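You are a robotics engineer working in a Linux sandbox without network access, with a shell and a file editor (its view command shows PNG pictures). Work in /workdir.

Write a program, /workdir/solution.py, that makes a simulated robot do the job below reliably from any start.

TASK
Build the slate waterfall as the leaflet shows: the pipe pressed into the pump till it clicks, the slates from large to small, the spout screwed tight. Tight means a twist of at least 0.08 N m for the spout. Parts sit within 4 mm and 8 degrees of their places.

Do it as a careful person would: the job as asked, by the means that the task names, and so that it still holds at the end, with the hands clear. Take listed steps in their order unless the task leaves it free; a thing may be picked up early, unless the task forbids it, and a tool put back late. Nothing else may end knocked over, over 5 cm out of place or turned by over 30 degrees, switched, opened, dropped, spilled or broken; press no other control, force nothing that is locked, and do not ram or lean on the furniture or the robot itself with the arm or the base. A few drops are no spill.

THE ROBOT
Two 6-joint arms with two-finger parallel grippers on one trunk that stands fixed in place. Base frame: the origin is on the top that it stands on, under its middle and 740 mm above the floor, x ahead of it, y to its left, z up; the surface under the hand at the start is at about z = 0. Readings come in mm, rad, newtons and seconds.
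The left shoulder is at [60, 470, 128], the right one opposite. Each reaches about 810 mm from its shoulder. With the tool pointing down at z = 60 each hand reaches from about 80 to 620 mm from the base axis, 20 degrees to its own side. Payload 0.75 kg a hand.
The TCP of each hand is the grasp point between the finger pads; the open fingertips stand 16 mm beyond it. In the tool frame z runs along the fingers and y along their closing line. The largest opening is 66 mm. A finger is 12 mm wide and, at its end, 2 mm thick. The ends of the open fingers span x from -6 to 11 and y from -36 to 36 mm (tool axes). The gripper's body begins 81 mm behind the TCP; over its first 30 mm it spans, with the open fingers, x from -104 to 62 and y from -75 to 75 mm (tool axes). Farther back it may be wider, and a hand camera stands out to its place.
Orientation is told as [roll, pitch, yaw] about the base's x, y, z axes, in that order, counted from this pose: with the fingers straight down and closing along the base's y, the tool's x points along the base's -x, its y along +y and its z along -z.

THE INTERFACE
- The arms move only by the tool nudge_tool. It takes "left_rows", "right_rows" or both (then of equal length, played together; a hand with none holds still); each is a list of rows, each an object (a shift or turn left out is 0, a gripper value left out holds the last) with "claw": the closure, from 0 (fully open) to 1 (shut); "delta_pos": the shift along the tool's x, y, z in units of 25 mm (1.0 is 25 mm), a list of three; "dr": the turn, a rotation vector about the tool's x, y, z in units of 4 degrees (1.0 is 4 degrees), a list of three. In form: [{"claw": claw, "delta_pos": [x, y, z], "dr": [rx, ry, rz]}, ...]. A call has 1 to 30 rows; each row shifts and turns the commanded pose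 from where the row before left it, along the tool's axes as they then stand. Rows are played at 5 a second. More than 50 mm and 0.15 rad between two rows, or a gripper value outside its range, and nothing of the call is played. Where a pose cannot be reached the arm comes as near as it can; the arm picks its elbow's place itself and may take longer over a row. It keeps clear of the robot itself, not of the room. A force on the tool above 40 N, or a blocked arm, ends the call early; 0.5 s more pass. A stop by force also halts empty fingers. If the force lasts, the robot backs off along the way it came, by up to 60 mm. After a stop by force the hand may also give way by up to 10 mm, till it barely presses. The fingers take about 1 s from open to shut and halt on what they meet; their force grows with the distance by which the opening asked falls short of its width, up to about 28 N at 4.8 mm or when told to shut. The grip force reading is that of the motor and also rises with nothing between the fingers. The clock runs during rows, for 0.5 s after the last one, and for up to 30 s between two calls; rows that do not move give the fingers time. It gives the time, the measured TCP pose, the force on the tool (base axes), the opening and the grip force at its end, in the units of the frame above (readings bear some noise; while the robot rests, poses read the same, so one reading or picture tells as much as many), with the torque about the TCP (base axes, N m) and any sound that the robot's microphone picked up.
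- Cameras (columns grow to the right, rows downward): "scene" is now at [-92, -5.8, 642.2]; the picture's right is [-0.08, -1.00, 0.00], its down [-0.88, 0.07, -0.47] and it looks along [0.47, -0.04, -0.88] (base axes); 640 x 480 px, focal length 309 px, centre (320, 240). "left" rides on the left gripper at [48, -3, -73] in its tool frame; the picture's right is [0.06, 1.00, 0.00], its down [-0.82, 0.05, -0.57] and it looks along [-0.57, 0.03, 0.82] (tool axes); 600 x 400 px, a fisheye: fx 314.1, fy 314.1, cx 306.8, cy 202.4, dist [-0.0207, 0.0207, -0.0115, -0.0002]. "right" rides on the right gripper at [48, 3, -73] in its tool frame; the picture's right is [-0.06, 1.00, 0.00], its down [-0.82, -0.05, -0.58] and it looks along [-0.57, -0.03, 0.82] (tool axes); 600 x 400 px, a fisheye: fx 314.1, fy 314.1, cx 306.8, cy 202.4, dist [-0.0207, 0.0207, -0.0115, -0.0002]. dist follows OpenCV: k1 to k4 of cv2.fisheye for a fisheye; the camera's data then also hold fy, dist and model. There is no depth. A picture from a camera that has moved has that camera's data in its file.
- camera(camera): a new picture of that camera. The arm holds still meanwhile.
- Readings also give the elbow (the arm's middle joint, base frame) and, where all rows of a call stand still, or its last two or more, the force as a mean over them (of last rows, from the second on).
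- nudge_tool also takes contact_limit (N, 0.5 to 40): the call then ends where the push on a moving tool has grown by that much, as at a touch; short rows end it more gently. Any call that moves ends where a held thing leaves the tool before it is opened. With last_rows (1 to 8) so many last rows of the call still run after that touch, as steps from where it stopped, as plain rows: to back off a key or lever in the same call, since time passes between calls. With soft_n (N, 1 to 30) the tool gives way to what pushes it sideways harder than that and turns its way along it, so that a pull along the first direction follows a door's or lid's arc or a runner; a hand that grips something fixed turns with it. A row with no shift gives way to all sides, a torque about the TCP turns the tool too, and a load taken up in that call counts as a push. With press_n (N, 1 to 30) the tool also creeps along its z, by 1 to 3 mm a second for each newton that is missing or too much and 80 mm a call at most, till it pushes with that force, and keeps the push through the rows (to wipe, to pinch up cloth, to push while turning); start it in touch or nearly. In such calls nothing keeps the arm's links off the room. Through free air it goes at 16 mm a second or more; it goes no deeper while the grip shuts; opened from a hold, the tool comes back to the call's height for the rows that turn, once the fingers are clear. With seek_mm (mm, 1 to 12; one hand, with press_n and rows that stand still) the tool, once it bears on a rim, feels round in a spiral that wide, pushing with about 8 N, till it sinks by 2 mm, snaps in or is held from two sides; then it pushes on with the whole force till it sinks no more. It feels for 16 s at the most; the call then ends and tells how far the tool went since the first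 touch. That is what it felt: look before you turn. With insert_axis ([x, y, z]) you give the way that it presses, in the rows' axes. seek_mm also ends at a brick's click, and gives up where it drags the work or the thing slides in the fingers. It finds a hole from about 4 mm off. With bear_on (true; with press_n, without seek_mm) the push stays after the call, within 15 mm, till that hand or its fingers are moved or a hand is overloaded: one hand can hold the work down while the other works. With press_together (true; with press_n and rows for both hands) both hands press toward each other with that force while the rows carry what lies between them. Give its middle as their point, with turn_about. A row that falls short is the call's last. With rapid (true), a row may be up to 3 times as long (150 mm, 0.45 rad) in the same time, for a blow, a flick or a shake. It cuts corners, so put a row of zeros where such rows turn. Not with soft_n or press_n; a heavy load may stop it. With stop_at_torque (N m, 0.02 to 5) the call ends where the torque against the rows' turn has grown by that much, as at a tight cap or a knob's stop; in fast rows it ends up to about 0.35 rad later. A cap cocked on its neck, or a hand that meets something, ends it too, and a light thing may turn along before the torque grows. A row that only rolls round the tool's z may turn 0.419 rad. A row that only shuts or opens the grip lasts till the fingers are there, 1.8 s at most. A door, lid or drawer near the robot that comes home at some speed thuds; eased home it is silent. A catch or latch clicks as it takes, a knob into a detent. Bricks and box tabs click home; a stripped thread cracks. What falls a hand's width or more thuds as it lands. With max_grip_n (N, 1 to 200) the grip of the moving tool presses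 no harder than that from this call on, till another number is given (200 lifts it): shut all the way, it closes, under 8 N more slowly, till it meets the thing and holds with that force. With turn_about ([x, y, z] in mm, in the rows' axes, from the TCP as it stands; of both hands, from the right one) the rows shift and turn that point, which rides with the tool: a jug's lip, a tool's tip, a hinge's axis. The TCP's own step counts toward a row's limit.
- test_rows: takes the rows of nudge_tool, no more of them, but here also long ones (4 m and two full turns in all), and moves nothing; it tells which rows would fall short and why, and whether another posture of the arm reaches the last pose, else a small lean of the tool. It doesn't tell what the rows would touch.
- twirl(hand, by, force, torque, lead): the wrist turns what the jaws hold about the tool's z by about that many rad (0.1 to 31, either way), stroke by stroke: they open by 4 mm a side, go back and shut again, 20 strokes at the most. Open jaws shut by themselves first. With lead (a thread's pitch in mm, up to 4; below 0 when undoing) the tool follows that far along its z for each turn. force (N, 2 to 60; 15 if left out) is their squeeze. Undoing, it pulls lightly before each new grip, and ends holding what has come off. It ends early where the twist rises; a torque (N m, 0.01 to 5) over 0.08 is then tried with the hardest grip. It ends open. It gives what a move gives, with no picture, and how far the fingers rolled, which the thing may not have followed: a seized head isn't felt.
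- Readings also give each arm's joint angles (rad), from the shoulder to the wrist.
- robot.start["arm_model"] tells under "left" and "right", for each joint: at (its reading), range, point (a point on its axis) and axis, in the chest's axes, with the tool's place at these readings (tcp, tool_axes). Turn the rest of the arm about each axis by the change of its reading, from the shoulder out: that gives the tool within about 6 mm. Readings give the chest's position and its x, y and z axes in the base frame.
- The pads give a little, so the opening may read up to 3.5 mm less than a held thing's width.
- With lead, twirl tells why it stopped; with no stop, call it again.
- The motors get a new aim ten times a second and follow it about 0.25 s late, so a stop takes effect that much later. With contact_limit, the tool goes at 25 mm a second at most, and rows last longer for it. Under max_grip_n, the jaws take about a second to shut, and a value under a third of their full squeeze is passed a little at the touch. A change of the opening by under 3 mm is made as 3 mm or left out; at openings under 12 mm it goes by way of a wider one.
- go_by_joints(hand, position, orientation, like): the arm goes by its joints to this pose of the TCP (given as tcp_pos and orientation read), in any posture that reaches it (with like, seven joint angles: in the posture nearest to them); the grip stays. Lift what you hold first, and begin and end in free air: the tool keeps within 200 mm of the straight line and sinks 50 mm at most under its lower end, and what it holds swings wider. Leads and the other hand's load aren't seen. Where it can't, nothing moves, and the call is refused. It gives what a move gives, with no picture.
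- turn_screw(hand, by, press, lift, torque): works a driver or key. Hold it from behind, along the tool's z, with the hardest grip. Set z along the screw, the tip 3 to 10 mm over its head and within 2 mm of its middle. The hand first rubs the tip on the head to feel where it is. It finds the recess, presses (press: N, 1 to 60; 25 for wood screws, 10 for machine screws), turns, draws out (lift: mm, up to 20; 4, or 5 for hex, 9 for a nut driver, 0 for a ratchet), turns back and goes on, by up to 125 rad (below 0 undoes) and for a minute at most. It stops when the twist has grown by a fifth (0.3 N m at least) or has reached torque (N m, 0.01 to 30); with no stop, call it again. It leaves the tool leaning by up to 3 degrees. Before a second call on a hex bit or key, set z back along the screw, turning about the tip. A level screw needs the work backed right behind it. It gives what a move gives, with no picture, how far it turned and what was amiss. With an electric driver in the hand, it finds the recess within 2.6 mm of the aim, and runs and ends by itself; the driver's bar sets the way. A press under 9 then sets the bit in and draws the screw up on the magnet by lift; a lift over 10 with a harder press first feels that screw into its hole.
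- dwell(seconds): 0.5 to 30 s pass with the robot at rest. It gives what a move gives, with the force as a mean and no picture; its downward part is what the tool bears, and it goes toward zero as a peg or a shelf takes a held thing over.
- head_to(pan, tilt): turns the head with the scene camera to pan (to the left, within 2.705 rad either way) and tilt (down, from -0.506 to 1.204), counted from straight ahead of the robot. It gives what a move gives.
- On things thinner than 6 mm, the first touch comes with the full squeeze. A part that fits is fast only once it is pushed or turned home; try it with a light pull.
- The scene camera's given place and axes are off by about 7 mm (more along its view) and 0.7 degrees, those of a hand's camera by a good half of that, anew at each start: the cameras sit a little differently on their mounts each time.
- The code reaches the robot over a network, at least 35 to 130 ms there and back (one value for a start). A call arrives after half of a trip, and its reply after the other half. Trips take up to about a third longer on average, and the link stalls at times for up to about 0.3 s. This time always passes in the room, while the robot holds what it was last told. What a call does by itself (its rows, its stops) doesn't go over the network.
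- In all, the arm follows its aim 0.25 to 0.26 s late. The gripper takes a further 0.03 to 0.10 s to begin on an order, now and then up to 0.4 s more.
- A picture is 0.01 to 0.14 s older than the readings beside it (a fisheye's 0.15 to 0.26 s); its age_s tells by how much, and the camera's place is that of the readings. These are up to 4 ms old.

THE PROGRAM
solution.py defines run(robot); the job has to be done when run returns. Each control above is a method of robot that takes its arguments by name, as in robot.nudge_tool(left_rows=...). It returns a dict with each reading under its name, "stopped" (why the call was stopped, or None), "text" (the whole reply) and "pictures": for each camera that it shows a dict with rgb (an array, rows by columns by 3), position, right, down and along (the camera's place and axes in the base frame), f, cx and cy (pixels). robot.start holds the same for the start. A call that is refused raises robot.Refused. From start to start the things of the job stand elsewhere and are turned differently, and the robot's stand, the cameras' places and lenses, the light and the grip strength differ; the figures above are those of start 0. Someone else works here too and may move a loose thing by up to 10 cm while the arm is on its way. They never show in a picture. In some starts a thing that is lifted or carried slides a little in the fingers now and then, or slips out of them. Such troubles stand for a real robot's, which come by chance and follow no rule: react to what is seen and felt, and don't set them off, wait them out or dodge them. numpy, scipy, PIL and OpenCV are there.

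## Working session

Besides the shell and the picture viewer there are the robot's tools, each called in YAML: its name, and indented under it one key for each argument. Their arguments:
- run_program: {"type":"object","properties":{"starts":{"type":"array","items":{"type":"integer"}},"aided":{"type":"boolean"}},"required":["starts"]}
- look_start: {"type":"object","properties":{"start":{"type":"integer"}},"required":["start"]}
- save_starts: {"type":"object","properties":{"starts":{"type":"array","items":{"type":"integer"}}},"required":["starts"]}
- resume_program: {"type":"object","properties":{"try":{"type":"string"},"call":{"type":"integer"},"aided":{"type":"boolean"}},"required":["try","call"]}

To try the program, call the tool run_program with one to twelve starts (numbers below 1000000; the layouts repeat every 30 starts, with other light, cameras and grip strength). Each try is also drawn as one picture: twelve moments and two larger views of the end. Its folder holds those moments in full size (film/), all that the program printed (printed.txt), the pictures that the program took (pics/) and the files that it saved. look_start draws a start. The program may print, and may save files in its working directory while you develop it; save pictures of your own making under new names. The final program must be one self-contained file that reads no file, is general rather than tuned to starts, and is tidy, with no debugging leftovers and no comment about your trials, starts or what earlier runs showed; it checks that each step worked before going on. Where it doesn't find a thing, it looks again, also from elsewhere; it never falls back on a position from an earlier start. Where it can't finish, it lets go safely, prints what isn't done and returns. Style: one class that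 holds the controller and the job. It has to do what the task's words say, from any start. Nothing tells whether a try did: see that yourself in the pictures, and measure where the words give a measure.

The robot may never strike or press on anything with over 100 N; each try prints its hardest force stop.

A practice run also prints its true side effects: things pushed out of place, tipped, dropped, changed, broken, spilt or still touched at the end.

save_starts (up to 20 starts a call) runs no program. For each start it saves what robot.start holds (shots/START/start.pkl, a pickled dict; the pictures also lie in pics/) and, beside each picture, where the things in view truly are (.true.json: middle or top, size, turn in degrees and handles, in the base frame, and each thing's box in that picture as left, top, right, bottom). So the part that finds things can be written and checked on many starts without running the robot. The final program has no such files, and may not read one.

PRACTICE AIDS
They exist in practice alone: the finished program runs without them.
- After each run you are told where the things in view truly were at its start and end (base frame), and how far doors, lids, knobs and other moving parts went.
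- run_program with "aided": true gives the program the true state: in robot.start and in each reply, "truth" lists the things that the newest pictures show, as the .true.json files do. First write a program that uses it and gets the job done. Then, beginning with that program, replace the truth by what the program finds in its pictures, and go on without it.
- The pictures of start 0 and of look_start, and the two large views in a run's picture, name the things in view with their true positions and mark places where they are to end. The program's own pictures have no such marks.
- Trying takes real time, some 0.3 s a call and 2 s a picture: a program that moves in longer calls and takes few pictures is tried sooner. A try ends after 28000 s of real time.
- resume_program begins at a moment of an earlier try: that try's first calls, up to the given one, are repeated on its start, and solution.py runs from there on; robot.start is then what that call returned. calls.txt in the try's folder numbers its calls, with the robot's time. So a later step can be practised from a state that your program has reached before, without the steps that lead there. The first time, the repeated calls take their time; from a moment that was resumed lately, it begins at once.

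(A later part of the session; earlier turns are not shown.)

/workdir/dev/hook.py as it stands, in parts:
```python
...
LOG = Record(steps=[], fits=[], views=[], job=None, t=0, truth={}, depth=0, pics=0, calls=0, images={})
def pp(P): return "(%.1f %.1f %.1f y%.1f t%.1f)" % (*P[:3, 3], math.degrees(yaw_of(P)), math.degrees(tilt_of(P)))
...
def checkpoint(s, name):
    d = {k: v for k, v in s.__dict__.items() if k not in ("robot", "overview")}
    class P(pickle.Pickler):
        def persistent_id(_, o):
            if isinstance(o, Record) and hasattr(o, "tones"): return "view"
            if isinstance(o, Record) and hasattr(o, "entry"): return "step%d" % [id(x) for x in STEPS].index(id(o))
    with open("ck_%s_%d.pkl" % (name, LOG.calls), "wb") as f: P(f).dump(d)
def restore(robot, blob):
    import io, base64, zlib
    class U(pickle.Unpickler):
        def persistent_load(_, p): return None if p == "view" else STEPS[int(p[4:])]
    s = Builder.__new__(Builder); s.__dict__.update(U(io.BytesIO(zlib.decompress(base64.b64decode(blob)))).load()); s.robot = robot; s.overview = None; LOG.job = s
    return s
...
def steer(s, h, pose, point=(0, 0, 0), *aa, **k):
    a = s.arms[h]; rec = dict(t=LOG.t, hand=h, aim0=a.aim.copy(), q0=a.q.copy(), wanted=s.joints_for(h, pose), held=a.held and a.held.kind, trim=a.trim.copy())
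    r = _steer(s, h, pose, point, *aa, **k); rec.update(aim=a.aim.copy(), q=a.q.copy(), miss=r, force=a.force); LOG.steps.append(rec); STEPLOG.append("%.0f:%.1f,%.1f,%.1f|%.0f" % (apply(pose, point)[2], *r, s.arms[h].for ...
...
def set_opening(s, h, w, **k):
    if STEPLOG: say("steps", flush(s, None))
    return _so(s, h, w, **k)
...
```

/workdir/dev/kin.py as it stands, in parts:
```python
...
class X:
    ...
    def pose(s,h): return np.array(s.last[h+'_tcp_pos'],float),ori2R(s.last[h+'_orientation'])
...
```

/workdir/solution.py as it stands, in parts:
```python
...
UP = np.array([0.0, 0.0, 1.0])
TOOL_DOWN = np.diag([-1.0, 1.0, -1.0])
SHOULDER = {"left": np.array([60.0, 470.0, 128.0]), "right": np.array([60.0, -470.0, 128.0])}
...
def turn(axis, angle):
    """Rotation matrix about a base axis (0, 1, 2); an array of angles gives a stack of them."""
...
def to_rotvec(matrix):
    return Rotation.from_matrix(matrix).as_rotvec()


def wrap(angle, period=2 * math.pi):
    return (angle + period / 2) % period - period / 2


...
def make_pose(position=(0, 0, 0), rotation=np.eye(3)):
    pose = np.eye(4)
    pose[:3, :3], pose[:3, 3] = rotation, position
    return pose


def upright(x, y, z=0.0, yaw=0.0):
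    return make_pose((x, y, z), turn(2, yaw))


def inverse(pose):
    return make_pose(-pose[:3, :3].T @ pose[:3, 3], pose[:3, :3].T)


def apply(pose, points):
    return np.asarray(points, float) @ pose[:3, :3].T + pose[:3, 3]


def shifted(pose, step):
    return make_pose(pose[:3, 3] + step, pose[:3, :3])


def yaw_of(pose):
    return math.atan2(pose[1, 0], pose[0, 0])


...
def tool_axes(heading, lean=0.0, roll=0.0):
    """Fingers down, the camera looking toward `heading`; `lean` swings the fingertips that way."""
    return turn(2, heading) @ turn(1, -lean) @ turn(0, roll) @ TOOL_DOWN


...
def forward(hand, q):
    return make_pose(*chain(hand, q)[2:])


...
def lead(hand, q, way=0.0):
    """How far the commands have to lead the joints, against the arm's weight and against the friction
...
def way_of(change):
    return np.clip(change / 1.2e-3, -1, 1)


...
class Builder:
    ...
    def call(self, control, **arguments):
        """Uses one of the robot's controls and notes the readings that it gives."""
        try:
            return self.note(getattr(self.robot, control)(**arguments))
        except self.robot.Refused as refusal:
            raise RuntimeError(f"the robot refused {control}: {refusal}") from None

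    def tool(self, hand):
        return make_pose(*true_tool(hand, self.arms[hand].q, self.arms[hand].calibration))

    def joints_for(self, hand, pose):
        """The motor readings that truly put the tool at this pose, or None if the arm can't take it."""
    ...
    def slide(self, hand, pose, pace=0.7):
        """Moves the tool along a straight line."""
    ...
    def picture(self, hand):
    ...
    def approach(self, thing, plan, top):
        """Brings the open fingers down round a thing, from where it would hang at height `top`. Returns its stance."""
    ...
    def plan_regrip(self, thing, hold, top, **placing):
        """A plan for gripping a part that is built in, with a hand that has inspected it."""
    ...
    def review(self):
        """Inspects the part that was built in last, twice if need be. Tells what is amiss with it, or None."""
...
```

run_program:
  starts: [67,61,79,74,66,81]
  aided: true

```text
start 67: the program ran to its end; ended at 259 s after 149 calls; force stops 0; side effects: none; picture: runs/042_start67/film.png
truly, at the start (base frame, mm): waterfall basin middle [217.0, 177.0, 28.0], turned 157.0 degrees; cordless pump middle [190.0, 352.0, 17.0], turned 34.0 degrees; filter jacket middle [115.0, 629.0, 13.0], turned 165.0 degrees; basin deck middle [385.0, 487.0, 11.0], turned -97.0 degrees; largest slate middle [445.0, -78.0, 5.0], turned 65.0 degrees; spacer middle [557.0, -51.0, 7.0], turned -167.0 degrees; large slate middle [415.0, 220.0, 5.0], turned 120.0 degrees; spacer middle [515.0, -206.0, 7.0], turned 134.0 degrees; middle slate middle [163.0, -271.0, 5.0], turned -135.0 degrees; spacer middle [404.0, 106.0, 7.0], turned -127.0 degrees; small slate middle [629.0, -117.0, 5.0], turned 20.0 degrees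; spacer middle [653.0, -40.0, 7.0], turned 140.0 degrees; smallest slate middle [292.0, -163.0, 5.0], turned 9.0 degrees; plant cup middle [292.0, -231.0, 33.0], turned 88.0 degrees; plant cup middle [461.0, 54.0, 33.0], turned 174.0 degrees; riser pipe middle [204.0, 520.0, 84.0], turned -69.0 degrees
truly, at the end (base frame, mm): waterfall basin middle [217.0, 177.0, 28.0], turned 157.0 degrees; cordless pump middle [218.0, 177.0, 23.0], turned 157.0 degrees; filter jacket middle [115.0, 629.0, 13.0], turned 165.0 degrees; basin deck middle [385.0, 487.0, 11.0], turned -97.0 degrees; largest slate middle [445.0, -78.0, 5.0], turned 65.0 degrees; spacer middle [557.0, -51.0, 7.0], turned -167.0 degrees; large slate middle [415.0, 220.0, 5.0], turned 120.0 degrees; spacer middle [515.0, -206.0, 7.0], turned 134.0 degrees; middle slate middle [163.0, -271.0, 5.0], turned -135.0 degrees; spacer middle [404.0, 106.0, 7.0], turned -127.0 degrees; small slate middle [629.0, -117.0, 5.0], turned 20.0 degrees; spacer middle [653.0, -40.0, 7.0], turned 140.0 degrees; smallest slate middle [292.0, -163.0, 5.0], turned 9.0 degrees; plant cup middle [292.0, -231.0, 33.0], turned 88.0 degrees; plant cup middle [461.0, 54.0, 33.0], turned 174.0 degrees; riser pipe middle [204.0, 520.0, 84.0], turned -69.0 degrees
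no hand can take the jacket to its place; not done: jacket, pipe, deck, cup, cup, largest slate, spacer, large slate, spacer, middle slate, spacer, small slate, spacer, smallest slate, spout
END t=259 cpu=23 pics=33

start 61: the program ran to its end; ended at 1150 s after 803 calls; force stops 0; side effects: none; picture: runs/042_start61/film.png
truly, at the start (base frame, mm): waterfall basin middle [310.0, 139.0, 28.0], turned -90.0 degrees; cordless pump middle [447.0, 311.0, 17.0], turned 174.0 degrees; filter jacket middle [196.0, 343.0, 13.0], turned -169.0 degrees; basin deck middle [438.0, 532.0, 11.0], turned 5.0 degrees; largest slate middle [104.0, 143.0, 5.0], turned -57.0 degrees; spacer middle [327.0, -284.0, 7.0], turned -16.0 degrees; large slate middle [550.0, -127.0, 5.0], turned -92.0 degrees; spacer middle [280.0, -36.0, 7.0], turned -157.0 degrees; middle slate middle [33.0, -156.0, 5.0], turned -132.0 degrees; spacer middle [461.0, 141.0, 7.0], turned 38.0 degrees; small slate middle [450.0, -200.0, 5.0], turned 178.0 degrees; spacer middle [103.0, 35.0, 7.0], turned -63.0 degrees; smallest slate middle [454.0, 88.0, 5.0], turned -180.0 degrees; plant cup middle [352.0, -42.0, 33.0], turned -48.0 degrees; plant cup middle [500.0, -269.0, 33.0], turned 146.0 degrees; riser pipe middle [242.0, 485.0, 84.0], turned -124.0 degrees
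truly, at the end (base frame, mm): waterfall basin middle [310.0, 139.0, 28.0], turned -90.0 degrees; filter jacket middle [311.0, 138.0, 25.0], turned -91.0 degrees; basin deck middle [311.0, 138.0, 57.0], turned -91.0 degrees; largest slate middle [104.0, 143.0, 5.0], turned -57.0 degrees; spacer middle [327.0, -284.0, 7.0], turned -16.0 degrees; large slate middle [550.0, -127.0, 5.0], turned -92.0 degrees; spacer middle [280.0, -36.0, 7.0], turned -157.0 degrees; middle slate middle [33.0, -156.0, 5.0], turned -132.0 degrees; spacer middle [461.0, 141.0, 7.0], turned 38.0 degrees; small slate middle [450.0, -200.0, 5.0], turned 178.0 degrees; spacer middle [103.0, 35.0, 7.0], turned -63.0 degrees; smallest slate middle [454.0, 88.0, 5.0], turned -180.0 degrees; plant cup middle [352.0, -42.0, 33.0], turned -48.0 degrees; plant cup middle [265.0, 216.0, 56.0], turned -124.0 degrees; riser pipe middle [310.0, 138.0, 105.0], turned 44.0 degrees; spout middle [450.0, -69.0, 15.0], turned -75.0 degrees
SystemError('too many recoveries')
END t=1150 cpu=91 pics=114

start 79: the program ran to its end; ended at 1688 s after 1190 calls; force stops 0; side effects: none; picture: runs/042_start79/film.png
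truly, at the start (base frame, mm): waterfall basin middle [374.0, 29.0, 28.0], turned -180.0 degrees; cordless pump middle [438.0, -109.0, 17.0], turned 130.0 degrees; filter jacket middle [146.0, 256.0, 13.0], turned 100.0 degrees; basin deck middle [395.0, 289.0, 11.0], turned -92.0 degrees; largest slate middle [167.0, 36.0, 5.0], turned 28.0 degrees; spacer middle [435.0, -380.0, 7.0], turned -167.0 degrees; large slate middle [434.0, -213.0, 5.0], turned 149.0 degrees; spacer middle [242.0, -381.0, 7.0], turned 150.0 degrees; middle slate middle [138.0, -151.0, 5.0], turned -47.0 degrees; spacer middle [333.0, -379.0, 7.0], turned 176.0 degrees; small slate middle [324.0, -312.0, 5.0], turned 169.0 degrees; spacer middle [534.0, -273.0, 7.0], turned -161.0 degrees; smallest slate middle [528.0, -460.0, 5.0], turned -15.0 degrees; plant cup middle [193.0, -61.0, 33.0], turned 66.0 degrees; plant cup middle [345.0, -441.0, 33.0], turned 67.0 degrees; riser pipe middle [273.0, 376.0, 84.0], turned -80.0 degrees
truly, at the end (base frame, mm): waterfall basin middle [374.0, 29.0, 28.0], turned -180.0 degrees; basin deck middle [375.0, 28.0, 57.0], turned -180.0 degrees; largest slate middle [376.0, 27.0, 72.0], turned 0.0 degrees; large slate middle [376.0, 27.0, 96.0], turned 60.0 degrees; middle slate middle [376.0, 28.0, 120.0], turned -63.0 degrees; small slate middle [376.0, 28.0, 144.0], turned 17.0 degrees; smallest slate middle [375.0, 27.0, 168.0], turned 78.0 degrees; plant cup middle [452.0, 74.0, 56.0], turned -33.0 degrees; plant cup middle [297.0, -19.0, 56.0], turned 123.0 degrees; riser pipe middle [375.0, 28.0, 105.0], turned -155.0 degrees; spout middle [273.0, 56.0, 64.0], turned -78.0 degrees; wiper head middle [55.0, 635.0, 23.0], turned -90.0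 degrees; rake head middle [105.0, 695.0, 22.0], turned -90.0 degrees; brush head middle [5.0, 695.0, 20.0], turned -90.0 degrees; cottage middle [250.0, -685.0, 26.0], turned -90.0 degrees; cottage roof middle [250.0, -590.0, 16.0], turned -90.0 degrees
the spout isn't seen in its place
END t=1688 cpu=35 pics=159

start 74: the program ran to its end; ended at 1767 s after 1280 calls; force stops 0; side effects: tools leaflet was pushed out of place; picture: runs/042_start74/film.png
truly, at the start (base frame, mm): waterfall basin middle [320.0, 2.0, 28.0], turned -88.0 degrees; cordless pump middle [110.0, 305.0, 17.0], turned -79.0 degrees; filter jacket middle [126.0, 189.0, 13.0], turned -139.0 degrees; basin deck middle [418.0, 365.0, 11.0], turned 29.0 degrees; largest slate middle [127.0, -101.0, 5.0], turned -67.0 degrees; spacer middle [458.0, -87.0, 7.0], turned 44.0 degrees; large slate middle [397.0, -237.0, 5.0], turned -98.0 degrees; spacer middle [327.0, -312.0, 7.0], turned -91.0 degrees; middle slate middle [318.0, -190.0, 5.0], turned -95.0 degrees; spacer middle [178.0, -225.0, 7.0], turned -35.0 degrees; small slate middle [526.0, -391.0, 5.0], turned 47.0 degrees; spacer middle [445.0, -134.0, 7.0], turned 98.0 degrees; smallest slate middle [258.0, -288.0, 5.0], turned 98.0 degrees; plant cup middle [85.0, -260.0, 33.0], turned 70.0 degrees; plant cup middle [247.0, -408.0, 33.0], turned 127.0 degrees; riser pipe middle [231.0, 300.0, 84.0], turned -103.0 degrees
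truly, at the end (base frame, mm): waterfall basin middle [321.0, 2.0, 28.0], turned -88.0 degrees; cordless pump middle [214.0, -55.0, 76.0], turned 97.0 degrees; filter jacket middle [321.0, 5.0, 25.0], turned -76.0 degrees; basin deck middle [180.0, -58.0, 64.0], turned 93.0 degrees; largest slate middle [165.0, -59.0, 57.0], turned 93.0 degrees; spacer middle [85.0, -64.0, 29.0], turned -124.0 degrees; large slate middle [142.0, -61.0, 49.0], turned -120.0 degrees; spacer middle [130.0, -61.0, 45.0], turned -120.0 degrees; middle slate middle [119.0, -62.0, 42.0], turned -37.0 degrees; spacer middle [153.0, -60.0, 53.0], turned 103.0 degrees; small slate middle [96.0, -64.0, 33.0], turned 79.0 degrees; spacer middle [108.0, -63.0, 37.0], turned 106.0 degrees; smallest slate middle [73.0, -65.0, 25.0], turned -4.0 degrees; plant cup middle [169.0, 18.0, 20.0], turned 103.0 degrees; plant cup middle [202.0, -365.0, 19.0], turned 167.0 degrees; spout middle [54.0, -67.0, 18.0], turned 96.0 degrees
the spout isn't seen in its place
END t=1767 cpu=37 pics=167

start 66: the program ran to its end; ended at 227 s after 91 calls; force stops 0; side effects: none; picture: runs/042_start66/film.png
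truly, at the start (base frame, mm): waterfall basin middle [335.0, 201.0, 28.0], turned -73.0 degrees; cordless pump middle [190.0, 378.0, 17.0], turned -64.0 degrees; filter jacket middle [87.0, 600.0, 13.0], turned -141.0 degrees; basin deck middle [417.0, 512.0, 11.0], turned 85.0 degrees; largest slate middle [105.0, 161.0, 5.0], turned -65.0 degrees; spacer middle [344.0, -140.0, 7.0], turned -102.0 degrees; large slate middle [100.0, 14.0, 5.0], turned 93.0 degrees; spacer middle [472.0, 114.0, 7.0], turned 3.0 degrees; middle slate middle [429.0, -35.0, 5.0], turned -144.0 degrees; spacer middle [478.0, -145.0, 7.0], turned -100.0 degrees; small slate middle [551.0, -65.0, 5.0], turned -38.0 degrees; spacer middle [419.0, -204.0, 7.0], turned -157.0 degrees; smallest slate middle [383.0, -304.0, 5.0], turned 95.0 degrees; plant cup middle [544.0, -215.0, 33.0], turned 129.0 degrees; plant cup middle [343.0, -68.0, 33.0], turned -87.0 degrees; riser pipe middle [279.0, 533.0, 84.0], turned -126.0 degrees
truly, at the end (base frame, mm): waterfall basin middle [335.0, 201.0, 28.0], turned -73.0 degrees; cordless pump middle [190.0, 378.0, 17.0], turned -64.0 degrees; filter jacket middle [87.0, 600.0, 13.0], turned -141.0 degrees; basin deck middle [417.0, 512.0, 11.0], turned 85.0 degrees; largest slate middle [105.0, 161.0, 5.0], turned -65.0 degrees; spacer middle [344.0, -140.0, 7.0], turned -102.0 degrees; large slate middle [100.0, 14.0, 5.0], turned 93.0 degrees; spacer middle [472.0, 114.0, 7.0], turned 3.0 degrees; middle slate middle [429.0, -35.0, 5.0], turned -144.0 degrees; spacer middle [478.0, -145.0, 7.0], turned -100.0 degrees; small slate middle [551.0, -65.0, 5.0], turned -38.0 degrees; spacer middle [419.0, -204.0, 7.0], turned -157.0 degrees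; smallest slate middle [383.0, -304.0, 5.0], turned 95.0 degrees; plant cup middle [544.0, -215.0, 33.0], turned 129.0 degrees; plant cup middle [343.0, -68.0, 33.0], turned -87.0 degrees; riser pipe middle [279.0, 533.0, 84.0], turned -126.0 degrees
no hand can take the pump to its place; not done: pump, jacket, pipe, deck, cup, cup, largest slate, spacer, large slate, spacer, middle slate, spacer, small slate, spacer, smallest slate, spout
END t=227 cpu=28 pics=21

start 81: the program ran to its end; ended at 2269 s after 1213 calls; force stops 0; side effects: none; picture: runs/042_start81/film.png
truly, at the start (base frame, mm): waterfall basin middle [272.0, 67.0, 28.0], turned -92.0 degrees; cordless pump middle [415.0, 110.0, 17.0], turned -34.0 degrees; filter jacket middle [90.0, 226.0, 13.0], turned 134.0 degrees; basin deck middle [375.0, 317.0, 11.0], turned -89.0 degrees; largest slate middle [248.0, -156.0, 5.0], turned -69.0 degrees; spacer middle [199.0, -253.0, 7.0], turned -81.0 degrees; large slate middle [377.0, -183.0, 5.0], turned -36.0 degrees; spacer middle [93.0, -139.0, 7.0], turned 22.0 degrees; middle slate middle [106.0, 59.0, 5.0], turned -155.0 degrees; spacer middle [380.0, -100.0, 7.0], turned 24.0 degrees; small slate middle [559.0, -289.0, 5.0], turned -16.0 degrees; spacer middle [182.0, -342.0, 7.0], turned -128.0 degrees; smallest slate middle [375.0, -378.0, 5.0], turned 152.0 degrees; plant cup middle [160.0, -140.0, 33.0], turned 98.0 degrees; plant cup middle [542.0, -442.0, 33.0], turned 16.0 degrees; riser pipe middle [222.0, 294.0, 84.0], turned -91.0 degrees
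truly, at the end (base frame, mm): waterfall basin middle [272.0, 37.0, 28.0], turned -92.0 degrees; basin deck middle [273.0, 36.0, 57.0], turned -92.0 degrees; largest slate middle [273.0, 35.0, 72.0], turned -93.0 degrees; large slate middle [274.0, 34.0, 96.0], turned -32.0 degrees; middle slate middle [275.0, 33.0, 120.0], turned -157.0 degrees; small slate middle [275.0, 32.0, 144.0], turned -41.0 degrees; smallest slate middle [277.0, 31.0, 168.0], turned -160.0 degrees; plant cup middle [316.0, -44.0, 56.0], turned 123.0 degrees; plant cup middle [230.0, 116.0, 56.0], turned 133.0 degrees; spout middle [277.0, 30.0, 190.0], turned -110.0 degrees; tamper head middle [105.0, 685.0, 21.0], turned -90.0 degrees; wiper head middle [5.0, 685.0, 23.0], turned -90.0 degrees; cottage middle [200.0, -635.0, 26.0], turned -90.0 degrees; rake head middle [55.0, 745.0, 22.0], turned -90.0 degrees; cottage roof middle [200.0, -540.0, 16.0], turned -90.0 degrees; brush head middle [-45.0, 745.0, 20.0], turned -90.0 degrees
the spout isn't seen in its place
END t=2269 cpu=43 pics=163
```

```bash
cd /workdir; W=230 ./st 042_start67 042_start61 042_start79 042_start74 042_start66 042_start81
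```

```text
## 042_start67 no hand can take the jacket to its place; not done: jacket, pipe, deck, cup, cup, largest slate, spacer, large slate, spacer, middle slate, spacer, small slate, spacer, smallest slate, spout END t=259
 214 TROUBLE in fetch no hand can take the jacket to its place
 220 TROUBLE in fetch no hand can take the jacket to its place
 226 TROUBLE in fetch no hand can take the jacket to its place
 232 TROUBLE in fetch no hand can take the jacket to its place
 238 TROUBLE in fetch no hand can take the jacket to its place
 244 TROUBLE in fetch no hand can take the jacket to its place
 250 TROUBLE in fetch no hand can take the jacket to its place
pump:100 jacket:174 jacket:218 jacket:224 jacket:230 jacket:236 jacket:242 jacket:248 
## 042_start61 SystemError('too many recoveries') END t=1150 cpu=91 pics=114 
 174 TROUBLE in pick the jacket isn't where it was
 185 confirm -> False left jacket (193.6 347.0 0.0 y12.4 t0.0) 1.93 #48
 346 REPLY  None ['heard: snap']
 513 put_down (150.0 -25.0 0.0 y75.0 t0.0)
 593 insert -> False rel (0.4 0.8 9.6 y-0.0 t0.5)
 611 insert -> False rel (1.1 -0.9 9.6 y-0.0 t0.6)
 628 insert -> False rel (0.7 0.2 9.9 y-0.0 t0.7)
 631 TROUBLE in place the cup doesn't go into its place
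 634 put_down (175.0 -100.0 0.0 y-75.0 t0.0)
 738 insert -> False rel (1.8 -0.6 10.8 y-0.1 t0.5)
 754 insert -> False rel (0.4 -1.3 10.9 y-0.1 t0.4)
 770 insert -> False rel (0.4 -0.3 10.9 y0.3 t0.4)
 773 TROUBLE in place the cup doesn't go into its place
 776 put_down (175.0 -100.0 0.0 y-75.0 t0.0)
 881 insert -> False rel (1.2 -0.4 10.7 y-0.1 t0.5)
 897 insert -> False rel (0.0 0.2 10.6 y0.0 t0.4)
 914 insert -> False rel (1.9 -0.4 10.5 y0.4 t0.7)
 917 TROUBLE in place the cup doesn't go into its place
 920 put_down (175.0 -100.0 0.0 y-75.0 t0.0)
1024 insert -> False rel (0.9 0.1 9.5 y0.1 t0.5)
1074 TROUBLE in fetch no hand can take the cup to its place
1094 TROUBLE in fetch no hand can take the cup to its place
1111 TROUBLE in fetch no hand can take the cup to its place
1129 TROUBLE in fetch no hand can take the cup to its place
1150 TROUBLE in fetch no hand can take the cup to its place
pump:99 jacket:163 jacket:178 pipe:252 deck:360 cup:444 cup:653 cup:793 cup:939 cup:1056 cup:1088 cup:1108 cup:1126 cup:1144 
## 042_start79 the spout isn't seen in its place END t=1688 cpu=35 pics=159 
 212 REPLY  None ['left hand out of reach, approached as far as the arm can: row 7 (row 7: joint 5 at its end (1 is at the shoulder); short by 8.0 mm and 0.017 rad)']
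 213 REPLY  None ["left hand out of reach, approached as far as the arm can: row 1 (row 1: the arm can't take that pose from this posture; short by 30.0 mm and 0.07 rad)"]
 389 REPLY  None ['heard: snap']
 526 put_down (75.0 150.0 0.0 y90.0 t0.0)
 801 confirm -> False right spacer (335.5 -374.0 0.0 y0.0 t0.0) 1.90 #177
1297 confirm -> False left spacer (591.7 543.0 0.0 y0.0 t0.0) 0.57 #295
1437 insert -> False rel (0.3 -1.3 6.0 y-0.1 t0.2)
1546 TROUBLE in tighten the spout is beyond the reach of upright fingers
1635 REPLY twirl the arm has no room for the strokes ['fingers rolled: 2.67', 'strokes: 5', 'stopped: the arm has no room for the strokes']
1662 REPLY  None ['heard: thud']
1680 review -> FAULT isn't seen in its place
pump:88 jacket:201 pipe:298 deck:405 cup:485 cup:621 largest:716 spacer:787 large:884 spacer:954 middle:1031 spacer:1121 small:1213 spacer:1282 smallest:1380 spout:1465 spout:1550 
## 042_start74 the spout isn't seen in its place END t=1767 cpu=37 pics=167 
 310 REPLY  None ['heard: snap']
 400 REPLY  stopped in row 3 (left hand): it sank and bears again, or is held from two sides ['the left tool went since the first touch: [-0.2, 1.3, -2.5]']
 402 insert -> False rel (-0.2 2.0 4.3 y4.9 t2.6)
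 451 REPLY  None ['the left tool went since the first touch: [3.8, -2.1, -0.3]']
 453 insert -> False rel (4.1 5.2 8.6 y-0.7 t0.5)
 503 REPLY  None ['the left tool went since the first touch: [3.7, -1.5, -0.1]']
 505 insert -> False rel (3.3 4.7 8.4 y-0.5 t0.5)
 508 TROUBLE in place the deck doesn't go into its place
 509 put_down (425.0 325.0 0.0 y-135.0 t0.0)
1018 put_down (150.0 0.0 0.0 y90.0 t0.0)
1288 confirm -> False left spacer (672.6 545.5 0.0 y0.0 t0.0) 0.54 #329
1292 confirm -> False left spacer (637.9 544.8 0.0 y0.0 t0.0) 0.50 #330
1686 REPLY twirl the arm has no room for the strokes ['fingers rolled: 2.67', 'strokes: 5', 'stopped: the arm has no room for the strokes']
1714 TROUBLE in inspect the basin isn't where it was
1759 review -> FAULT isn't seen in its place
pump:88 jacket:154 pipe:215 deck:325 deck:528 cup:620 cup:768 largest:839 spacer:918 large:992 spacer:1123 middle:1213 spacer:1274 small:1363 spacer:1422 smallest:1504 spout:1566 spout:1731 
## 042_start66 no hand can take the pump to its place; not done: pump, jacket, pipe, deck, cup, cup, largest slate, spacer, large slate, spacer, middle slate, spacer, small slate, spacer, smallest slate, spout END t
 115 TROUBLE in fetch no hand can take the pump to its place
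 132 TROUBLE in fetch no hand can take the pump to its place
 149 TROUBLE in fetch no hand can take the pump to its place
 167 TROUBLE in fetch no hand can take the pump to its place
 184 TROUBLE in fetch no hand can take the pump to its place
 201 TROUBLE in fetch no hand can take the pump to its place
 218 TROUBLE in fetch no hand can take the pump to its place
pump:104 pump:120 pump:137 pump:154 pump:171 pump:188 pump:205 
## 042_start81 the spout isn't seen in its place END t=2269 cpu=43 pics=163 
 101 TROUBLE in inspect the basin isn't where it was
 356 REPLY  None ['heard: snap']
 516 confirm -> False right cup (539.3 -416.6 0.0 y0.0 t0.0) 0.68 #136
 540 put_down (125.0 -25.0 0.0 y60.0 t0.0)
1427 TROUBLE in inspect the basin isn't where it was
1563 REPLY twirl None ['fingers rolled: 6.894', 'strokes: 7']
1624 REPLY twirl None ['fingers rolled: 7.854', 'strokes: 6']
1684 REPLY twirl None ['fingers rolled: 1.082', 'strokes: 3']
1754 REPLY twirl None ['fingers rolled: 2.845', 'strokes: 5']
1774 TROUBLE in complete the spout isn't tight
1874 REPLY twirl None ['fingers rolled: 6.807', 'strokes: 8']
1939 REPLY twirl None ['fingers rolled: 5.917', 'strokes: 7']
2013 REPLY twirl None ['fingers rolled: 4.608', 'strokes: 4']
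2076 REPLY twirl None ['fingers rolled: 3.718', 'strokes: 4']
2096 TROUBLE in complete the spout isn't tight
2220 REPLY twirl the grip shut on nothing ['fingers rolled: 2.094', 'strokes: 4', 'stopped: the grip shut on nothing']
2261 review -> FAULT isn't seen in its place
pump:138 jacket:197 pipe:257 deck:370 cup:449 cup:630 largest:712 spacer:780 large:850 spacer:917 middle:987 spacer:1073 small:1164 spacer:1222 smallest:1293 spout:1360 spout:1444 spout:1776 spout:2098 
```

```bash
cd /workdir; for s in 79 74 81; do echo "## $s"; awk '/install ======== spout/{f=1} f' runs/042_start$s/log.txt | grep -v "measure deck" | cut -c1-230 | tail -n +6 | head -${N:-34}; done
```

```text
## 79
1494 check_hold -> #336 sup 0.89 moved [ 0.7  0.  -0.3] [-0.1 -1.   0. ] at (420.2 -500.1 99.9 y-105.0 t1.0) w23.8
1494 pick -> width 23.8
1494 place right
1505 check_hold -> #346 sup 0.89 moved [-0.7  0.1 -1.4] [0.2 3.2 0. ] at (377.4 35.1 205.0 y59.9 t3.5) w23.8
1505 fit#347 check_guide basin sup 0.95 seen 0.20 n41 moved [ 0.5 -0.4  0. ] [0.  0.  0.1]
1505 fit#348 check_guide pipe sup 0.81 seen 0.25 n27 moved [ 0.1 -0.7 -0. ] [0. 0. 0.]
1509 lower -> 208:-1.3,0.5,-3.2|2 202:-0.0,-0.4,-3.3|1 197:1.3,-0.3,1.1|2 193:-0.1,-0.8,-2.0|1 190:0.6,-1.2,-0.6|2
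1514 enter -> True after 7 steps: 189:0.1,0.0,-2.3|0 186:-1.4,-0.6,-0.2|0 182:-0.5,0.5,0.4|-1 180:-0.5,0.5,2.4|2 187:-1.3,-0.7,-5.6|-5 184:-1.0,0.3,-3.6|0 180:-0.6,0.3,0.6|2
1516 lower -> CONTACT 178:-0.0,0.6,2.5|3 175:1.1,2.4,5.4|7
1516 insert -> True rel (2.7 0.2 7.4 y-0.1 t0.9)
1530 fit#352 measure built pipe sup 0.00 seen 0.00 n0 moved [0. 0. 0.] [0. 0. 0.] rel (0.2 -0.5 26.0 y30.4 t0.0)
1530 fit#354 measure spout sup 0.47 seen 0.86 n89 moved [ 1.7 -0.7 -1.1] [-0.3  0.5 -0. ] rel (1.7 0.6 171.9 y60.0 t0.6)
1530 fit#355 measure spout sup 0.86 seen 1.00 n104 moved [1.4 0.4 0.5] [ 0.3 -0.1  0. ] rel (0.6 0.9 180.6 y60.0 t0.3)
1530 inspect -> right basin (375.7 33.7 -0.0 y0.1 t0.0) true waterfall basin [374.0, 29.0, 28.0] y-180
1530 review -> None
1530 plan_regrip -> right lean 30 w 25 cost 0.3 from (376.3 34.6 180.5 y60.1 t0.3) to False
1539 fit#356 approach spout sup 0.88 seen 1.00 n105 moved [-0.4 -0.7  0.7] [0. 0. 0.]
1546 TROUBLE in tighten the spout is beyond the reach of upright fingers
1546 recover 
1546 steps 230:-0.3,-0.5,-2.2|3 220:0.1,-0.3,-1.0|2 212:-0.1,0.4,-0.5|2 205:-0.0,-0.1,-0.7|2 199:0.7,0.1,0.6|2 194:0.5,0.2,-0.0|1 190:0.2,-0.2,-0.5|1
1550 install ======== spout
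1561 fit#360 measure built pipe sup 0.00 seen 0.00 n0 moved [0. 0. 0.] [0. 0. 0.] rel (0.2 -0.5 26.0 y30.4 t0.0)
1561 fit#362 measure spout sup 0.46 seen 0.83 n89 moved [ 1.1 -0.1 -2.4] [ 0.5  0.2 -0. ] rel (0.9 0.3 170.6 y60.0 t0.5)
1561 fit#363 measure spout sup 0.87 seen 1.00 n108 moved [1.6 0.2 0.6] [0.2 0.  0. ] rel (0.9 0.9 180.5 y60.0 t0.2)
1561 inspect -> right basin (375.8 33.6 0.0 y0.2 t0.0) true waterfall basin [374.0, 29.0, 28.0] y-180
1561 review -> None
1584 fit#367 measure built pipe sup 0.00 seen 0.00 n0 moved [0. 0. 0.] [0. 0. 0.] rel (0.2 -0.5 26.0 y30.4 t0.0)
1584 fit#369 measure spout sup 0.38 seen 0.86 n89 moved [ 0.4 -0.2 -0.9] [-0.3 -0.8 -0. ] rel (0.6 -0.3 172.0 y60.0 t0.8)
1584 fit#370 measure spout sup 0.84 seen 1.00 n103 moved [ 0.8 -0.1  0. ] [ 0.3  0.6 -0. ] rel (0.7 0.1 180.0 y60.0 t0.7)
1584 inspect -> left basin (377.4 35.9 0.0 y0.9 t0.0) true waterfall basin [374.0, 29.0, 28.0] y-180
1584 plan_regrip -> left lean 24 w 25 cost 0.4 from (378.1 36.0 180.0 y-44.1 t0.7) to False
1591 fit#371 approach spout sup 0.86 seen 1.00 n106 moved [ 0.  -0.2 -0. ] [0. 0. 0.]
1635 REPLY twirl the arm has no room for the strokes ['fingers rolled: 2.67', 'strokes: 5', 'stopped: the arm has no room for the strokes']
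1656 tighten -> True
## 74
1590 check_hold -> #391 sup 0.90 moved [ 0.1 -0.3  0.2] [ 0.1 -0.6  0. ] at (456.1 -378.9 100.0 y15.2 t0.1) w23.9
1590 pick -> width 23.9
1590 place right
1598 check_hold -> #392 sup 0.87 moved [-0. -0. -0.] [ 0. -0.  0.] at (328.7 6.0 208.6 y61.8 t0.1) w23.9
1598 fit#393 check_guide basin sup 0.97 seen 0.26 n57 moved [-0.1  0.2  0.1] [0.  0.  0.1]
1598 fit#394 check_guide pipe sup 0.69 seen 0.26 n28 moved [-0.2  0.1  0.1] [0. 0. 0.]
1602 lower -> 208:-0.3,0.0,-1.4|3 202:-0.3,-0.1,-1.8|2 197:-0.1,0.2,-0.0|2 193:-0.2,-0.2,-0.5|2 190:-0.3,-0.1,-0.1|2
1608 enter -> True after 7 steps: 189:-0.4,-1.0,-0.0|-2 186:-0.1,0.3,2.1|2 182:0.1,0.8,1.8|2 189:0.2,-1.6,-2.5|-3 186:-0.5,1.0,-0.5|-1 182:0.2,0.6,0.8|4 179:-0.3,0.2,0.5|3
1609 lower -> CONTACT 178:0.1,0.4,1.8|4 175:0.1,0.4,4.7|5
1609 insert -> True rel (0.4 0.0 6.7 y0.1 t0.6)
1624 fit#398 measure built pipe sup 0.00 seen 0.00 n0 moved [0. 0. 0.] [0. 0. 0.] rel (0.2 0.4 26.0 y-179.7 t0.0)
1624 fit#400 measure spout sup 0.41 seen 0.84 n90 moved [ 0.9 -1.4 -1. ] [ 0.3 -0.6  0. ] rel (0.3 -1.2 172.0 y-30.0 t0.7)
1624 fit#401 measure spout sup 0.79 seen 1.00 n106 moved [ 1.4 -1.2  0.5] [-0.7  0.6 -0. ] rel (0.8 -1.3 180.6 y-30.0 t0.9)
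1624 inspect -> right basin (326.5 4.2 -0.0 y91.8 t0.0) true waterfall basin [320.0, 2.0, 28.0] y-88
1624 review -> None
1624 plan_regrip -> right lean 24 w 25 cost 0.1 from (327.7 5.1 180.5 y61.8 t0.9) to False
1632 fit#402 approach spout sup 0.87 seen 1.00 n107 moved [ 0.5  0.4 -0.4] [0. 0. 0.]
1686 REPLY twirl the arm has no room for the strokes ['fingers rolled: 2.67', 'strokes: 5', 'stopped: the arm has no room for the strokes']
1703 tighten -> True
1706 steps 228:-0.6,0.5,-1.2|2 218:0.2,-0.6,-0.5|3 210:-0.7,0.2,-0.5|2 203:-0.3,-0.5,0.2|2 197:-0.1,-0.3,-0.8|2 192:0.1,-0.7,-2.7|0 188:-0.3,-1.1,-1.7|-2 189:0.3,0.7,0.1|2 187:-0.5,-1.1,-6.7|3 187:-1.0,-1.3,5.2|2
1714 TROUBLE in inspect the basin isn't where it was
1714 recover 
1731 survey -> leaflets [array([526.4,  -4.3]), array([ 541.2, -901.7])] 
1731 install ======== spout
1747 fit#409 measure built pipe sup 0.00 seen 0.00 n0 moved [0. 0. 0.] [0. 0. 0.] rel (0.2 0.4 26.0 y-179.7 t0.0)
1747 fit#411 measure spout sup 0.15 seen 0.85 n92 moved [-0.8 -0.4 -0.8] [-0.1  0.3  0. ] rel (-0.7 0.5 172.2 y-30.0 t0.3)
1747 fit#412 measure spout sup 0.24 seen 1.00 n108 moved [ 1.4 -0.1 -1.7] [0.5 0.3 0. ] rel (1.4 -0.3 178.3 y-30.0 t0.6)
1747 inspect -> right basin (326.6 -6.5 -0.0 y91.8 t0.0) true waterfall basin [321.0, 2.0, 28.0] y-88
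1759 fit#416 measure built pipe sup 0.00 seen 0.00 n0 moved [0. 0. 0.] [0. 0. 0.] rel (0.2 0.4 26.1 y-179.7 t0.0)
1759 fit#418 measure spout sup 0.22 seen 0.88 n96 moved [-1.6  0.4  0.4] [ 0.3 -0.2 -0. ] rel (-0.9 1.6 173.4 y-30.0 t0.4)
1759 fit#419 measure spout sup 0.17 seen 1.00 n107 moved [ 0.   0.9 -0.4] [-0.1 -0.3  0. ] rel (0.7 1.2 179.6 y-30.0 t0.4)
1759 inspect -> right basin (326.4 4.2 -0.1 y91.7 t0.0) true waterfall basin [321.0, 2.0, 28.0] y-88
1759 review -> FAULT isn't seen in its place
## 81
1390 check_hold -> #373 sup 0.88 moved [ 0.4 -0.9 -0.6] [-0.3 -1.3 -0. ] at (267.0 -350.7 99.7 y-135.1 t1.2) w24.0
1390 pick -> width 24.0
1390 place right
1402 check_hold -> #374 sup 0.86 moved [-0.  0. -0.] [-0. -0. -0.] at (270.2 32.2 207.8 y57.4 t0.2) w24.0
1402 fit#375 check_guide basin sup 0.92 seen 0.24 n51 moved [ 0.1 -0.1  0.2] [0. 0. 0.]
1402 fit#376 check_guide pipe sup 0.69 seen 0.25 n27 moved [ 0.1  0.1 -0. ] [0. 0. 0.]
1406 lower -> 208:0.1,-0.1,-1.7|2 202:-0.1,-0.4,-2.8|1 197:-0.5,-0.2,-3.1|2 193:-0.3,0.1,-1.3|1 190:-0.3,0.6,0.5|1
1409 enter -> True after 4 steps: 189:-0.4,-0.1,-1.0|1 186:-0.4,0.0,-2.5|1 182:-0.4,0.1,1.1|3 180:0.6,1.0,0.6|6
1411 lower -> CONTACT 178:0.3,0.4,2.1|-0 175:0.6,1.3,5.0|8
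1411 insert -> True rel (1.4 0.1 7.0 y0.1 t0.6)
1427 TROUBLE in inspect the basin isn't where it was
1427 recover 
1444 survey -> leaflets [array([475.2,  61.1]), array([ 474. , -815.7])] 
1444 install ======== spout
1457 fit#383 measure built pipe sup 0.00 seen 0.00 n0 moved [0. 0. 0.] [0. 0. 0.] rel (1.3 0.0 26.0 y150.5 t0.0)
1457 fit#385 measure spout sup 0.42 seen 0.83 n89 moved [-2.   0.1 -1.1] [-0.2  0.2 -0. ] rel (-0.4 1.1 171.8 y-30.0 t0.3)
1457 fit#386 measure spout sup 0.92 seen 1.00 n107 moved [-1.8 -0.3  0.4] [-0.1 -0.3  0. ] rel (-0.4 0.6 180.3 y-30.0 t0.4)
1457 inspect -> left basin (270.4 32.1 0.0 y87.0 t0.0) true waterfall basin [272.0, 37.0, 28.0] y-92
1457 review -> None
1457 plan_regrip -> left lean 24 w 25 cost 0.1 from (269.8 31.7 180.4 y-63.0 t0.4) to False
1464 fit#387 approach spout sup 0.89 seen 1.00 n101 moved [0.  0.3 0.2] [0. 0. 0.]
1563 REPLY twirl None ['fingers rolled: 6.894', 'strokes: 7']
1624 REPLY twirl None ['fingers rolled: 7.854', 'strokes: 6']
1684 REPLY twirl None ['fingers rolled: 1.082', 'strokes: 3']
1754 REPLY twirl None ['fingers rolled: 2.845', 'strokes: 5']
1774 tighten -> False
1774 TROUBLE in complete the spout isn't tight
1774 recover 
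1774 steps 229:-0.4,0.0,-0.7|3 219:-1.1,1.1,-0.0|2 211:-0.2,0.1,-0.2|3 204:-0.3,0.5,-1.2|2 198:-0.1,-0.1,-0.6|2 193:-0.3,0.3,0.2|1 189:1.1,-0.2,0.5|2 190:0.1,-0.9,-0.4|2 188:0.1,-0.5,1.4|2 188:0.3,-0.4,-0.5|4
1776 install ======== spout
1786 fit#391 measure built pipe sup 0.00 seen 0.00 n0 moved [0. 0. 0.] [0. 0. 0.] rel (1.3 0.0 25.9 y150.5 t0.0)
1786 fit#393 measure spout sup 0.55 seen 1.00 n107 moved [ 0.7 -1.1  3. ] [-0.4  0.1 -0. ] rel (1.3 -1.3 175.9 y-30.0 t0.4)
1786 fit#394 measure spout sup 0.88 seen 1.00 n106 moved [-1.   3.1 -0.8] [-0.9  0.6  0. ] rel (2.0 3.2 179.1 y-30.0 t1.1)
1786 inspect -> left basin (270.4 31.8 0.1 y87.0 t0.0) true waterfall basin [272.0, 37.0, 28.0] y-92
```

View /workdir/runs/042_start81/film.png

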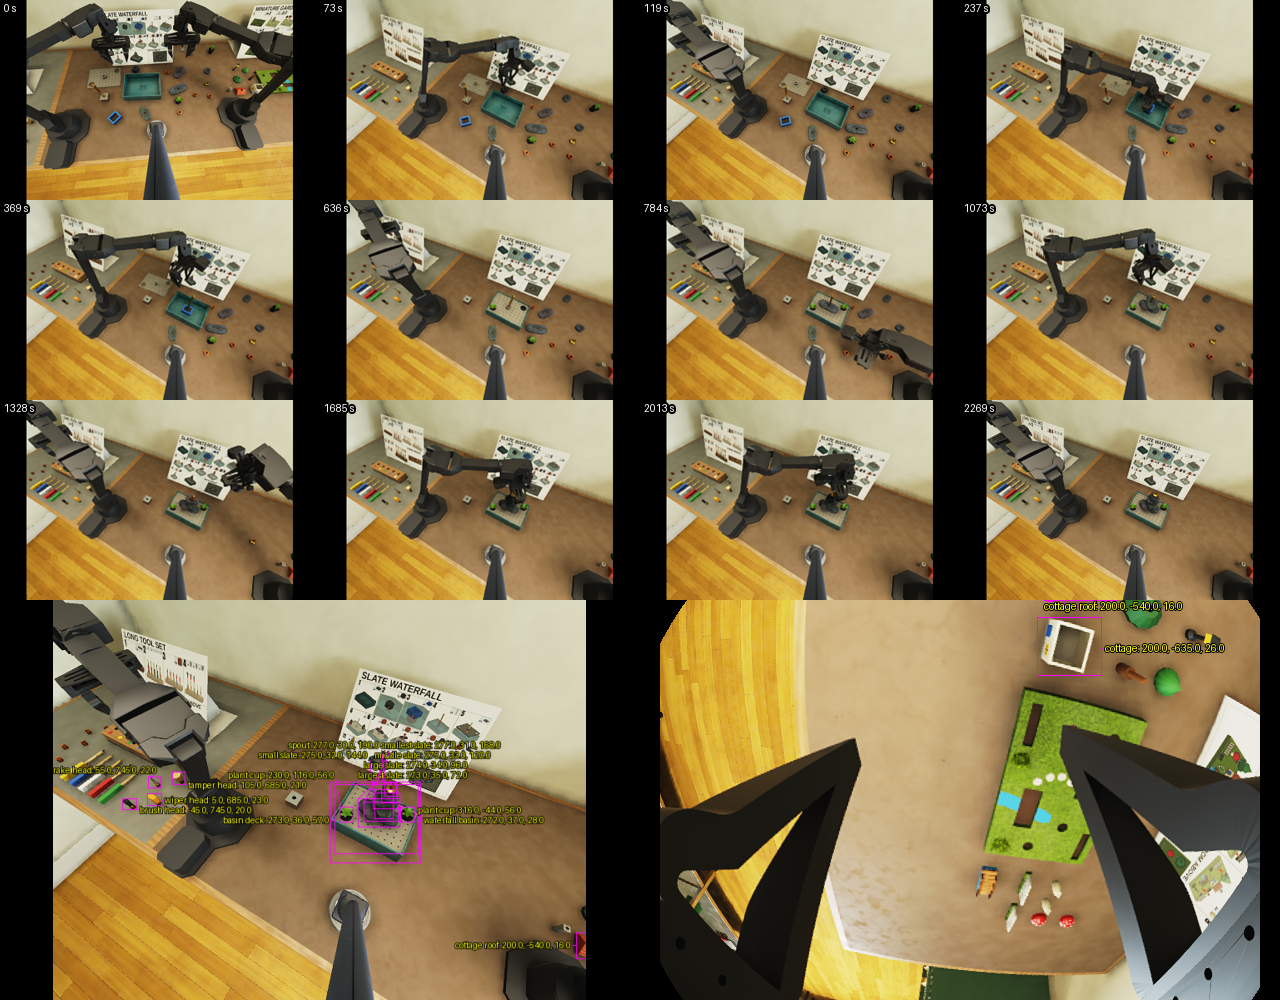

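```bash
cd /workdir; ls runs/042_start81/ck_* runs/042_start79/ck_t* runs/042_start74/ck_t* | xargs -n1 basename | tr '\n' ' '; cat > mkexp <<'EOF'
#!/bin/bash
# mkexp checkpoint.pkl exp.py
cd /workdir; cat src/[a-z]_*.py dev/hook.py > solution.py
python3 -c "import sys,zlib,base64; print('BLOB=%r' % base64.b64encode(zlib.compress(open('$1','rb').read())).decode())" >> solution.py
cat dev/$2 >> solution.py; python3 -c "import solution"; echo $1
EOF
chmod +x mkexp; cat > dev/exp7.py <<'EOF'
LEAN, HALF, GRIP, STEP = 0, 120, 8, 8
def truths():
    return " ".join("%s %s y%.0f" % (t["name"][:8], t["centre"], t["yaw"]) for t in LOG.truth if t["name"] in ("spout","riser pipe","smallest slate","small slate"))
def _run(robot):
    s = restore(robot, BLOB); s.review(); spout = s.built[-1]; print(pp(spout.pose), truths())
    top = spout.pose[2, 3] + 52
    plan = s.plan_regrip(spout, "spout", top); hand, arm = plan.hand, s.arms[plan.hand]
    s.approach(spout, plan, top)
    outward = math.atan2(*(spout.pose[:3, 3] - SHOULDER[hand])[1::-1]); xy = spout.pose[:2, 3]
    def at(a): return make_pose((*xy, 181.5), tool_axes(outward + math.radians(a), math.radians(LEAN))) @ upright(0, 0, -11)
    s.slide(hand, shifted(at(0), 4 * UP), 0.4)
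    for r in (2, 0, 0): m = s.steer(hand, shifted(at(0), r * UP), (0, 0, 11))
    print("miss", m)
    def swing(a, b, step, **o):
        path = np.array([s.joints_for(hand, at(x)) for x in np.linspace(a, b, int(abs(b - a) / step) + 1)])
        aims = path[1:] + lead(hand, path[1:], way_of(np.diff(path, axis=0))) + arm.trim.mean(0)
        poses = [forward(hand, q) for q in [arm.aim, *aims]]
        rows = [{"delta_pos": (st[:3, 3] / 25).tolist(), "dr": (to_rotvec(st[:3, :3]) / math.radians(4)).tolist()} for st in (inverse(p) @ q for p, q in zip(poses, poses[1:]))]
        for k in range(0, len(rows), 30):
            r = s.call("nudge_tool", **{hand + "_rows": rows[k:k + 30]}, **o)
            if r["stopped"]: arm.aim = arm.q; return r
        arm.aim = aims[-1]; return r
    def heading(): return math.degrees(wrap(yaw_of(s.tool(hand) @ make_pose(rotation=TOOL_DOWN)) - outward))
    stops = 0
    for k in range(14):
        r = swing(heading(), HALF, 7.5); m0 = r[hand + "_moment"]
        s.set_opening(hand, 0, max_grip_n=GRIP); w = arm.opening
        r = swing(HALF, -HALF, STEP * 0.999 - 0.5, stop_at_torque=0.1)
        print(k, "w%.1f" % w, "to %.0f" % heading(), r["stopped"] and r["stopped"][:70], r.get("heard"), m0[2], r[hand + "_moment"], arm.force, apply(s.tool(hand), (0, 0, 11)) - (*xy, 181.5))
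        s.set_opening(hand, 36); s.picture(hand); print("    ", truths())
        stops += bool(r["stopped"])
        if stops >= 3: break
    swing(heading(), 0, 7.5); s.slide(hand, shifted(at(0) @ make_pose(rotation=turn(1, -0.3)), 50 * UP)); s.review(); print(pp(spout.pose), truths())
EOF
./mkexp $(ls runs/042_start81/ck_tight_* | sort -t_ -k4 -n | head -1) exp7.py
```

```text
ck_tight_1222.pkl ck_tight_1120.pkl ck_tight_1143.pkl ck_00_67.pkl ck_01_116.pkl ck_02_170.pkl ck_03_254.pkl ck_04_323.pkl ck_05_447.pkl ck_06_507.pkl ck_07_570.pkl ck_08_634.pkl ck_09_696.pkl ck_10_757.pkl ck_11_820.pkl ck_12_882.pkl ck_13_932.pkl ck_14_985.pkl ck_15_1032.pkl ck_tight_1098.pkl ck_tight_1132.pkl ck_tight_1166.pkl runs/042_start81/ck_tight_1098.pkl
```

resume_program:
  try: "042_start81"
  call: 1098
  aided: true

```text
start 81: the program ran to its end; ended at 1620 s after 78 calls; force stops 0; side effects: none; picture: runs/043_start81/film.png
truly, at the start (base frame, mm): waterfall basin middle [272.0, 67.0, 28.0], turned -92.0 degrees; cordless pump middle [415.0, 110.0, 17.0], turned -34.0 degrees; filter jacket middle [90.0, 226.0, 13.0], turned 134.0 degrees; basin deck middle [375.0, 317.0, 11.0], turned -89.0 degrees; largest slate middle [248.0, -156.0, 5.0], turned -69.0 degrees; spacer middle [199.0, -253.0, 7.0], turned -81.0 degrees; large slate middle [377.0, -183.0, 5.0], turned -36.0 degrees; spacer middle [93.0, -139.0, 7.0], turned 22.0 degrees; middle slate middle [106.0, 59.0, 5.0], turned -155.0 degrees; spacer middle [380.0, -100.0, 7.0], turned 24.0 degrees; small slate middle [559.0, -289.0, 5.0], turned -16.0 degrees; spacer middle [182.0, -342.0, 7.0], turned -128.0 degrees; smallest slate middle [375.0, -378.0, 5.0], turned 152.0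 degrees; plant cup middle [160.0, -140.0, 33.0], turned 98.0 degrees; plant cup middle [542.0, -442.0, 33.0], turned 16.0 degrees; riser pipe middle [222.0, 294.0, 84.0], turned -91.0 degrees
truly, at the end (base frame, mm): waterfall basin middle [272.0, 37.0, 28.0], turned -92.0 degrees; basin deck middle [273.0, 36.0, 57.0], turned -92.0 degrees; largest slate middle [273.0, 35.0, 72.0], turned -93.0 degrees; large slate middle [274.0, 34.0, 96.0], turned -32.0 degrees; middle slate middle [275.0, 34.0, 120.0], turned -153.0 degrees; small slate middle [275.0, 33.0, 144.0], turned 109.0 degrees; smallest slate middle [276.0, 33.0, 168.0], turned 0.0 degrees; plant cup middle [316.0, -44.0, 56.0], turned 123.0 degrees; plant cup middle [230.0, 116.0, 56.0], turned 133.0 degrees; spout middle [277.0, 32.0, 190.0], turned -104.0 degrees; cottage middle [200.0, -635.0, 26.0], turned -90.0 degrees; leaflet middle [564.0, 60.0, 133.0], turned -90.0 degrees; pipe holder middle [222.0, 294.0, 15.0], turned -91.0 degrees; cottage roof middle [200.0, -540.0, 16.0], turned -90.0 degrees; fir trunk middle [285.0, -645.0, 34.0], turned -90.0 degrees; chimney middle [210.0, -470.0, 19.0], turned -90.0 degrees
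(269.8 31.3 180.2 y56.9 t0.2) small sl [271.0, 36.0, 144.0] y109 smallest [271.0, 37.0, 168.0] y-1 riser pi [271.0, 37.0, 105.0] y54
miss [-0.1 -0.4 -0.9]
0 w24.3 to -120 None None -0.05 [-0.08, 0.03, 0.05] [ 0.6 -1.5 -0.4] [ 0.6 -0.4 -0.5]
     small sl [271.0, 36.0, 144.0] y109 smallest [271.0, 36.0, 168.0] y0 riser pi [271.0, 37.0, 105.0] y52
1 w24.3 to -120 None None -0.07 [-0.04, 0.0, 0.06] [-0.4  0.2 -0.1] [ 0.6 -0.   0. ]
     small sl [271.0, 36.0, 144.0] y109 smallest [271.0, 36.0, 168.0] y0 riser pi [271.0, 37.0, 105.0] y52
2 w24.3 to -120 None None -0.05 [0.03, -0.08, 0.05] [ 0.8 -2.4  0.4] [ 0.9 -0.6  0.4]
     small sl [271.0, 36.0, 144.0] y109 smallest [271.0, 36.0, 168.0] y0 riser pi [272.0, 37.0, 105.0] y52
3 w24.0 to -120 None None -0.03 [0.03, 0.05, 0.07] [0.1 0.4 0.2] [0.5 0.1 1.2]
     small sl [271.0, 36.0, 144.0] y109 smallest [271.0, 36.0, 168.0] y0 riser pi [272.0, 37.0, 105.0] y52
4 w24.6 to -120 None None -0.05 [0.1, -0.08, 0.08] [ 2.  -3.2  1.3] [ 1.  -0.5  0.7]
     small sl [271.0, 36.0, 144.0] y109 smallest [271.0, 36.0, 168.0] y0 riser pi [272.0, 37.0, 105.0] y52
5 w24.3 to -120 None None -0.04 [-0.01, -0.06, 0.16] [-0.6  2.2 -0.3] [ 0.  -0.1  1.6]
     small sl [271.0, 36.0, 144.0] y109 smallest [271.0, 36.0, 168.0] y0 riser pi [272.0, 37.0, 105.0] y52
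6 w24.3 to 4 stopped in row 16 (left hand): the held thing left the tool; the comma None -0.04 [-0.06, 0.02, -0.08] [-1.6  1.9  1.8] [-2.7  6.6  3.3]
     small sl [275.0, 33.0, 144.0] y109 smallest [276.0, 33.0, 168.0] y0 riser pi [274.0, 35.0, 106.0] y54
RuntimeError('the robot refused nudge_tool: row 1 steps farther than a row can; nothing moved')
END t=1620 cpu=1 pics=10
```

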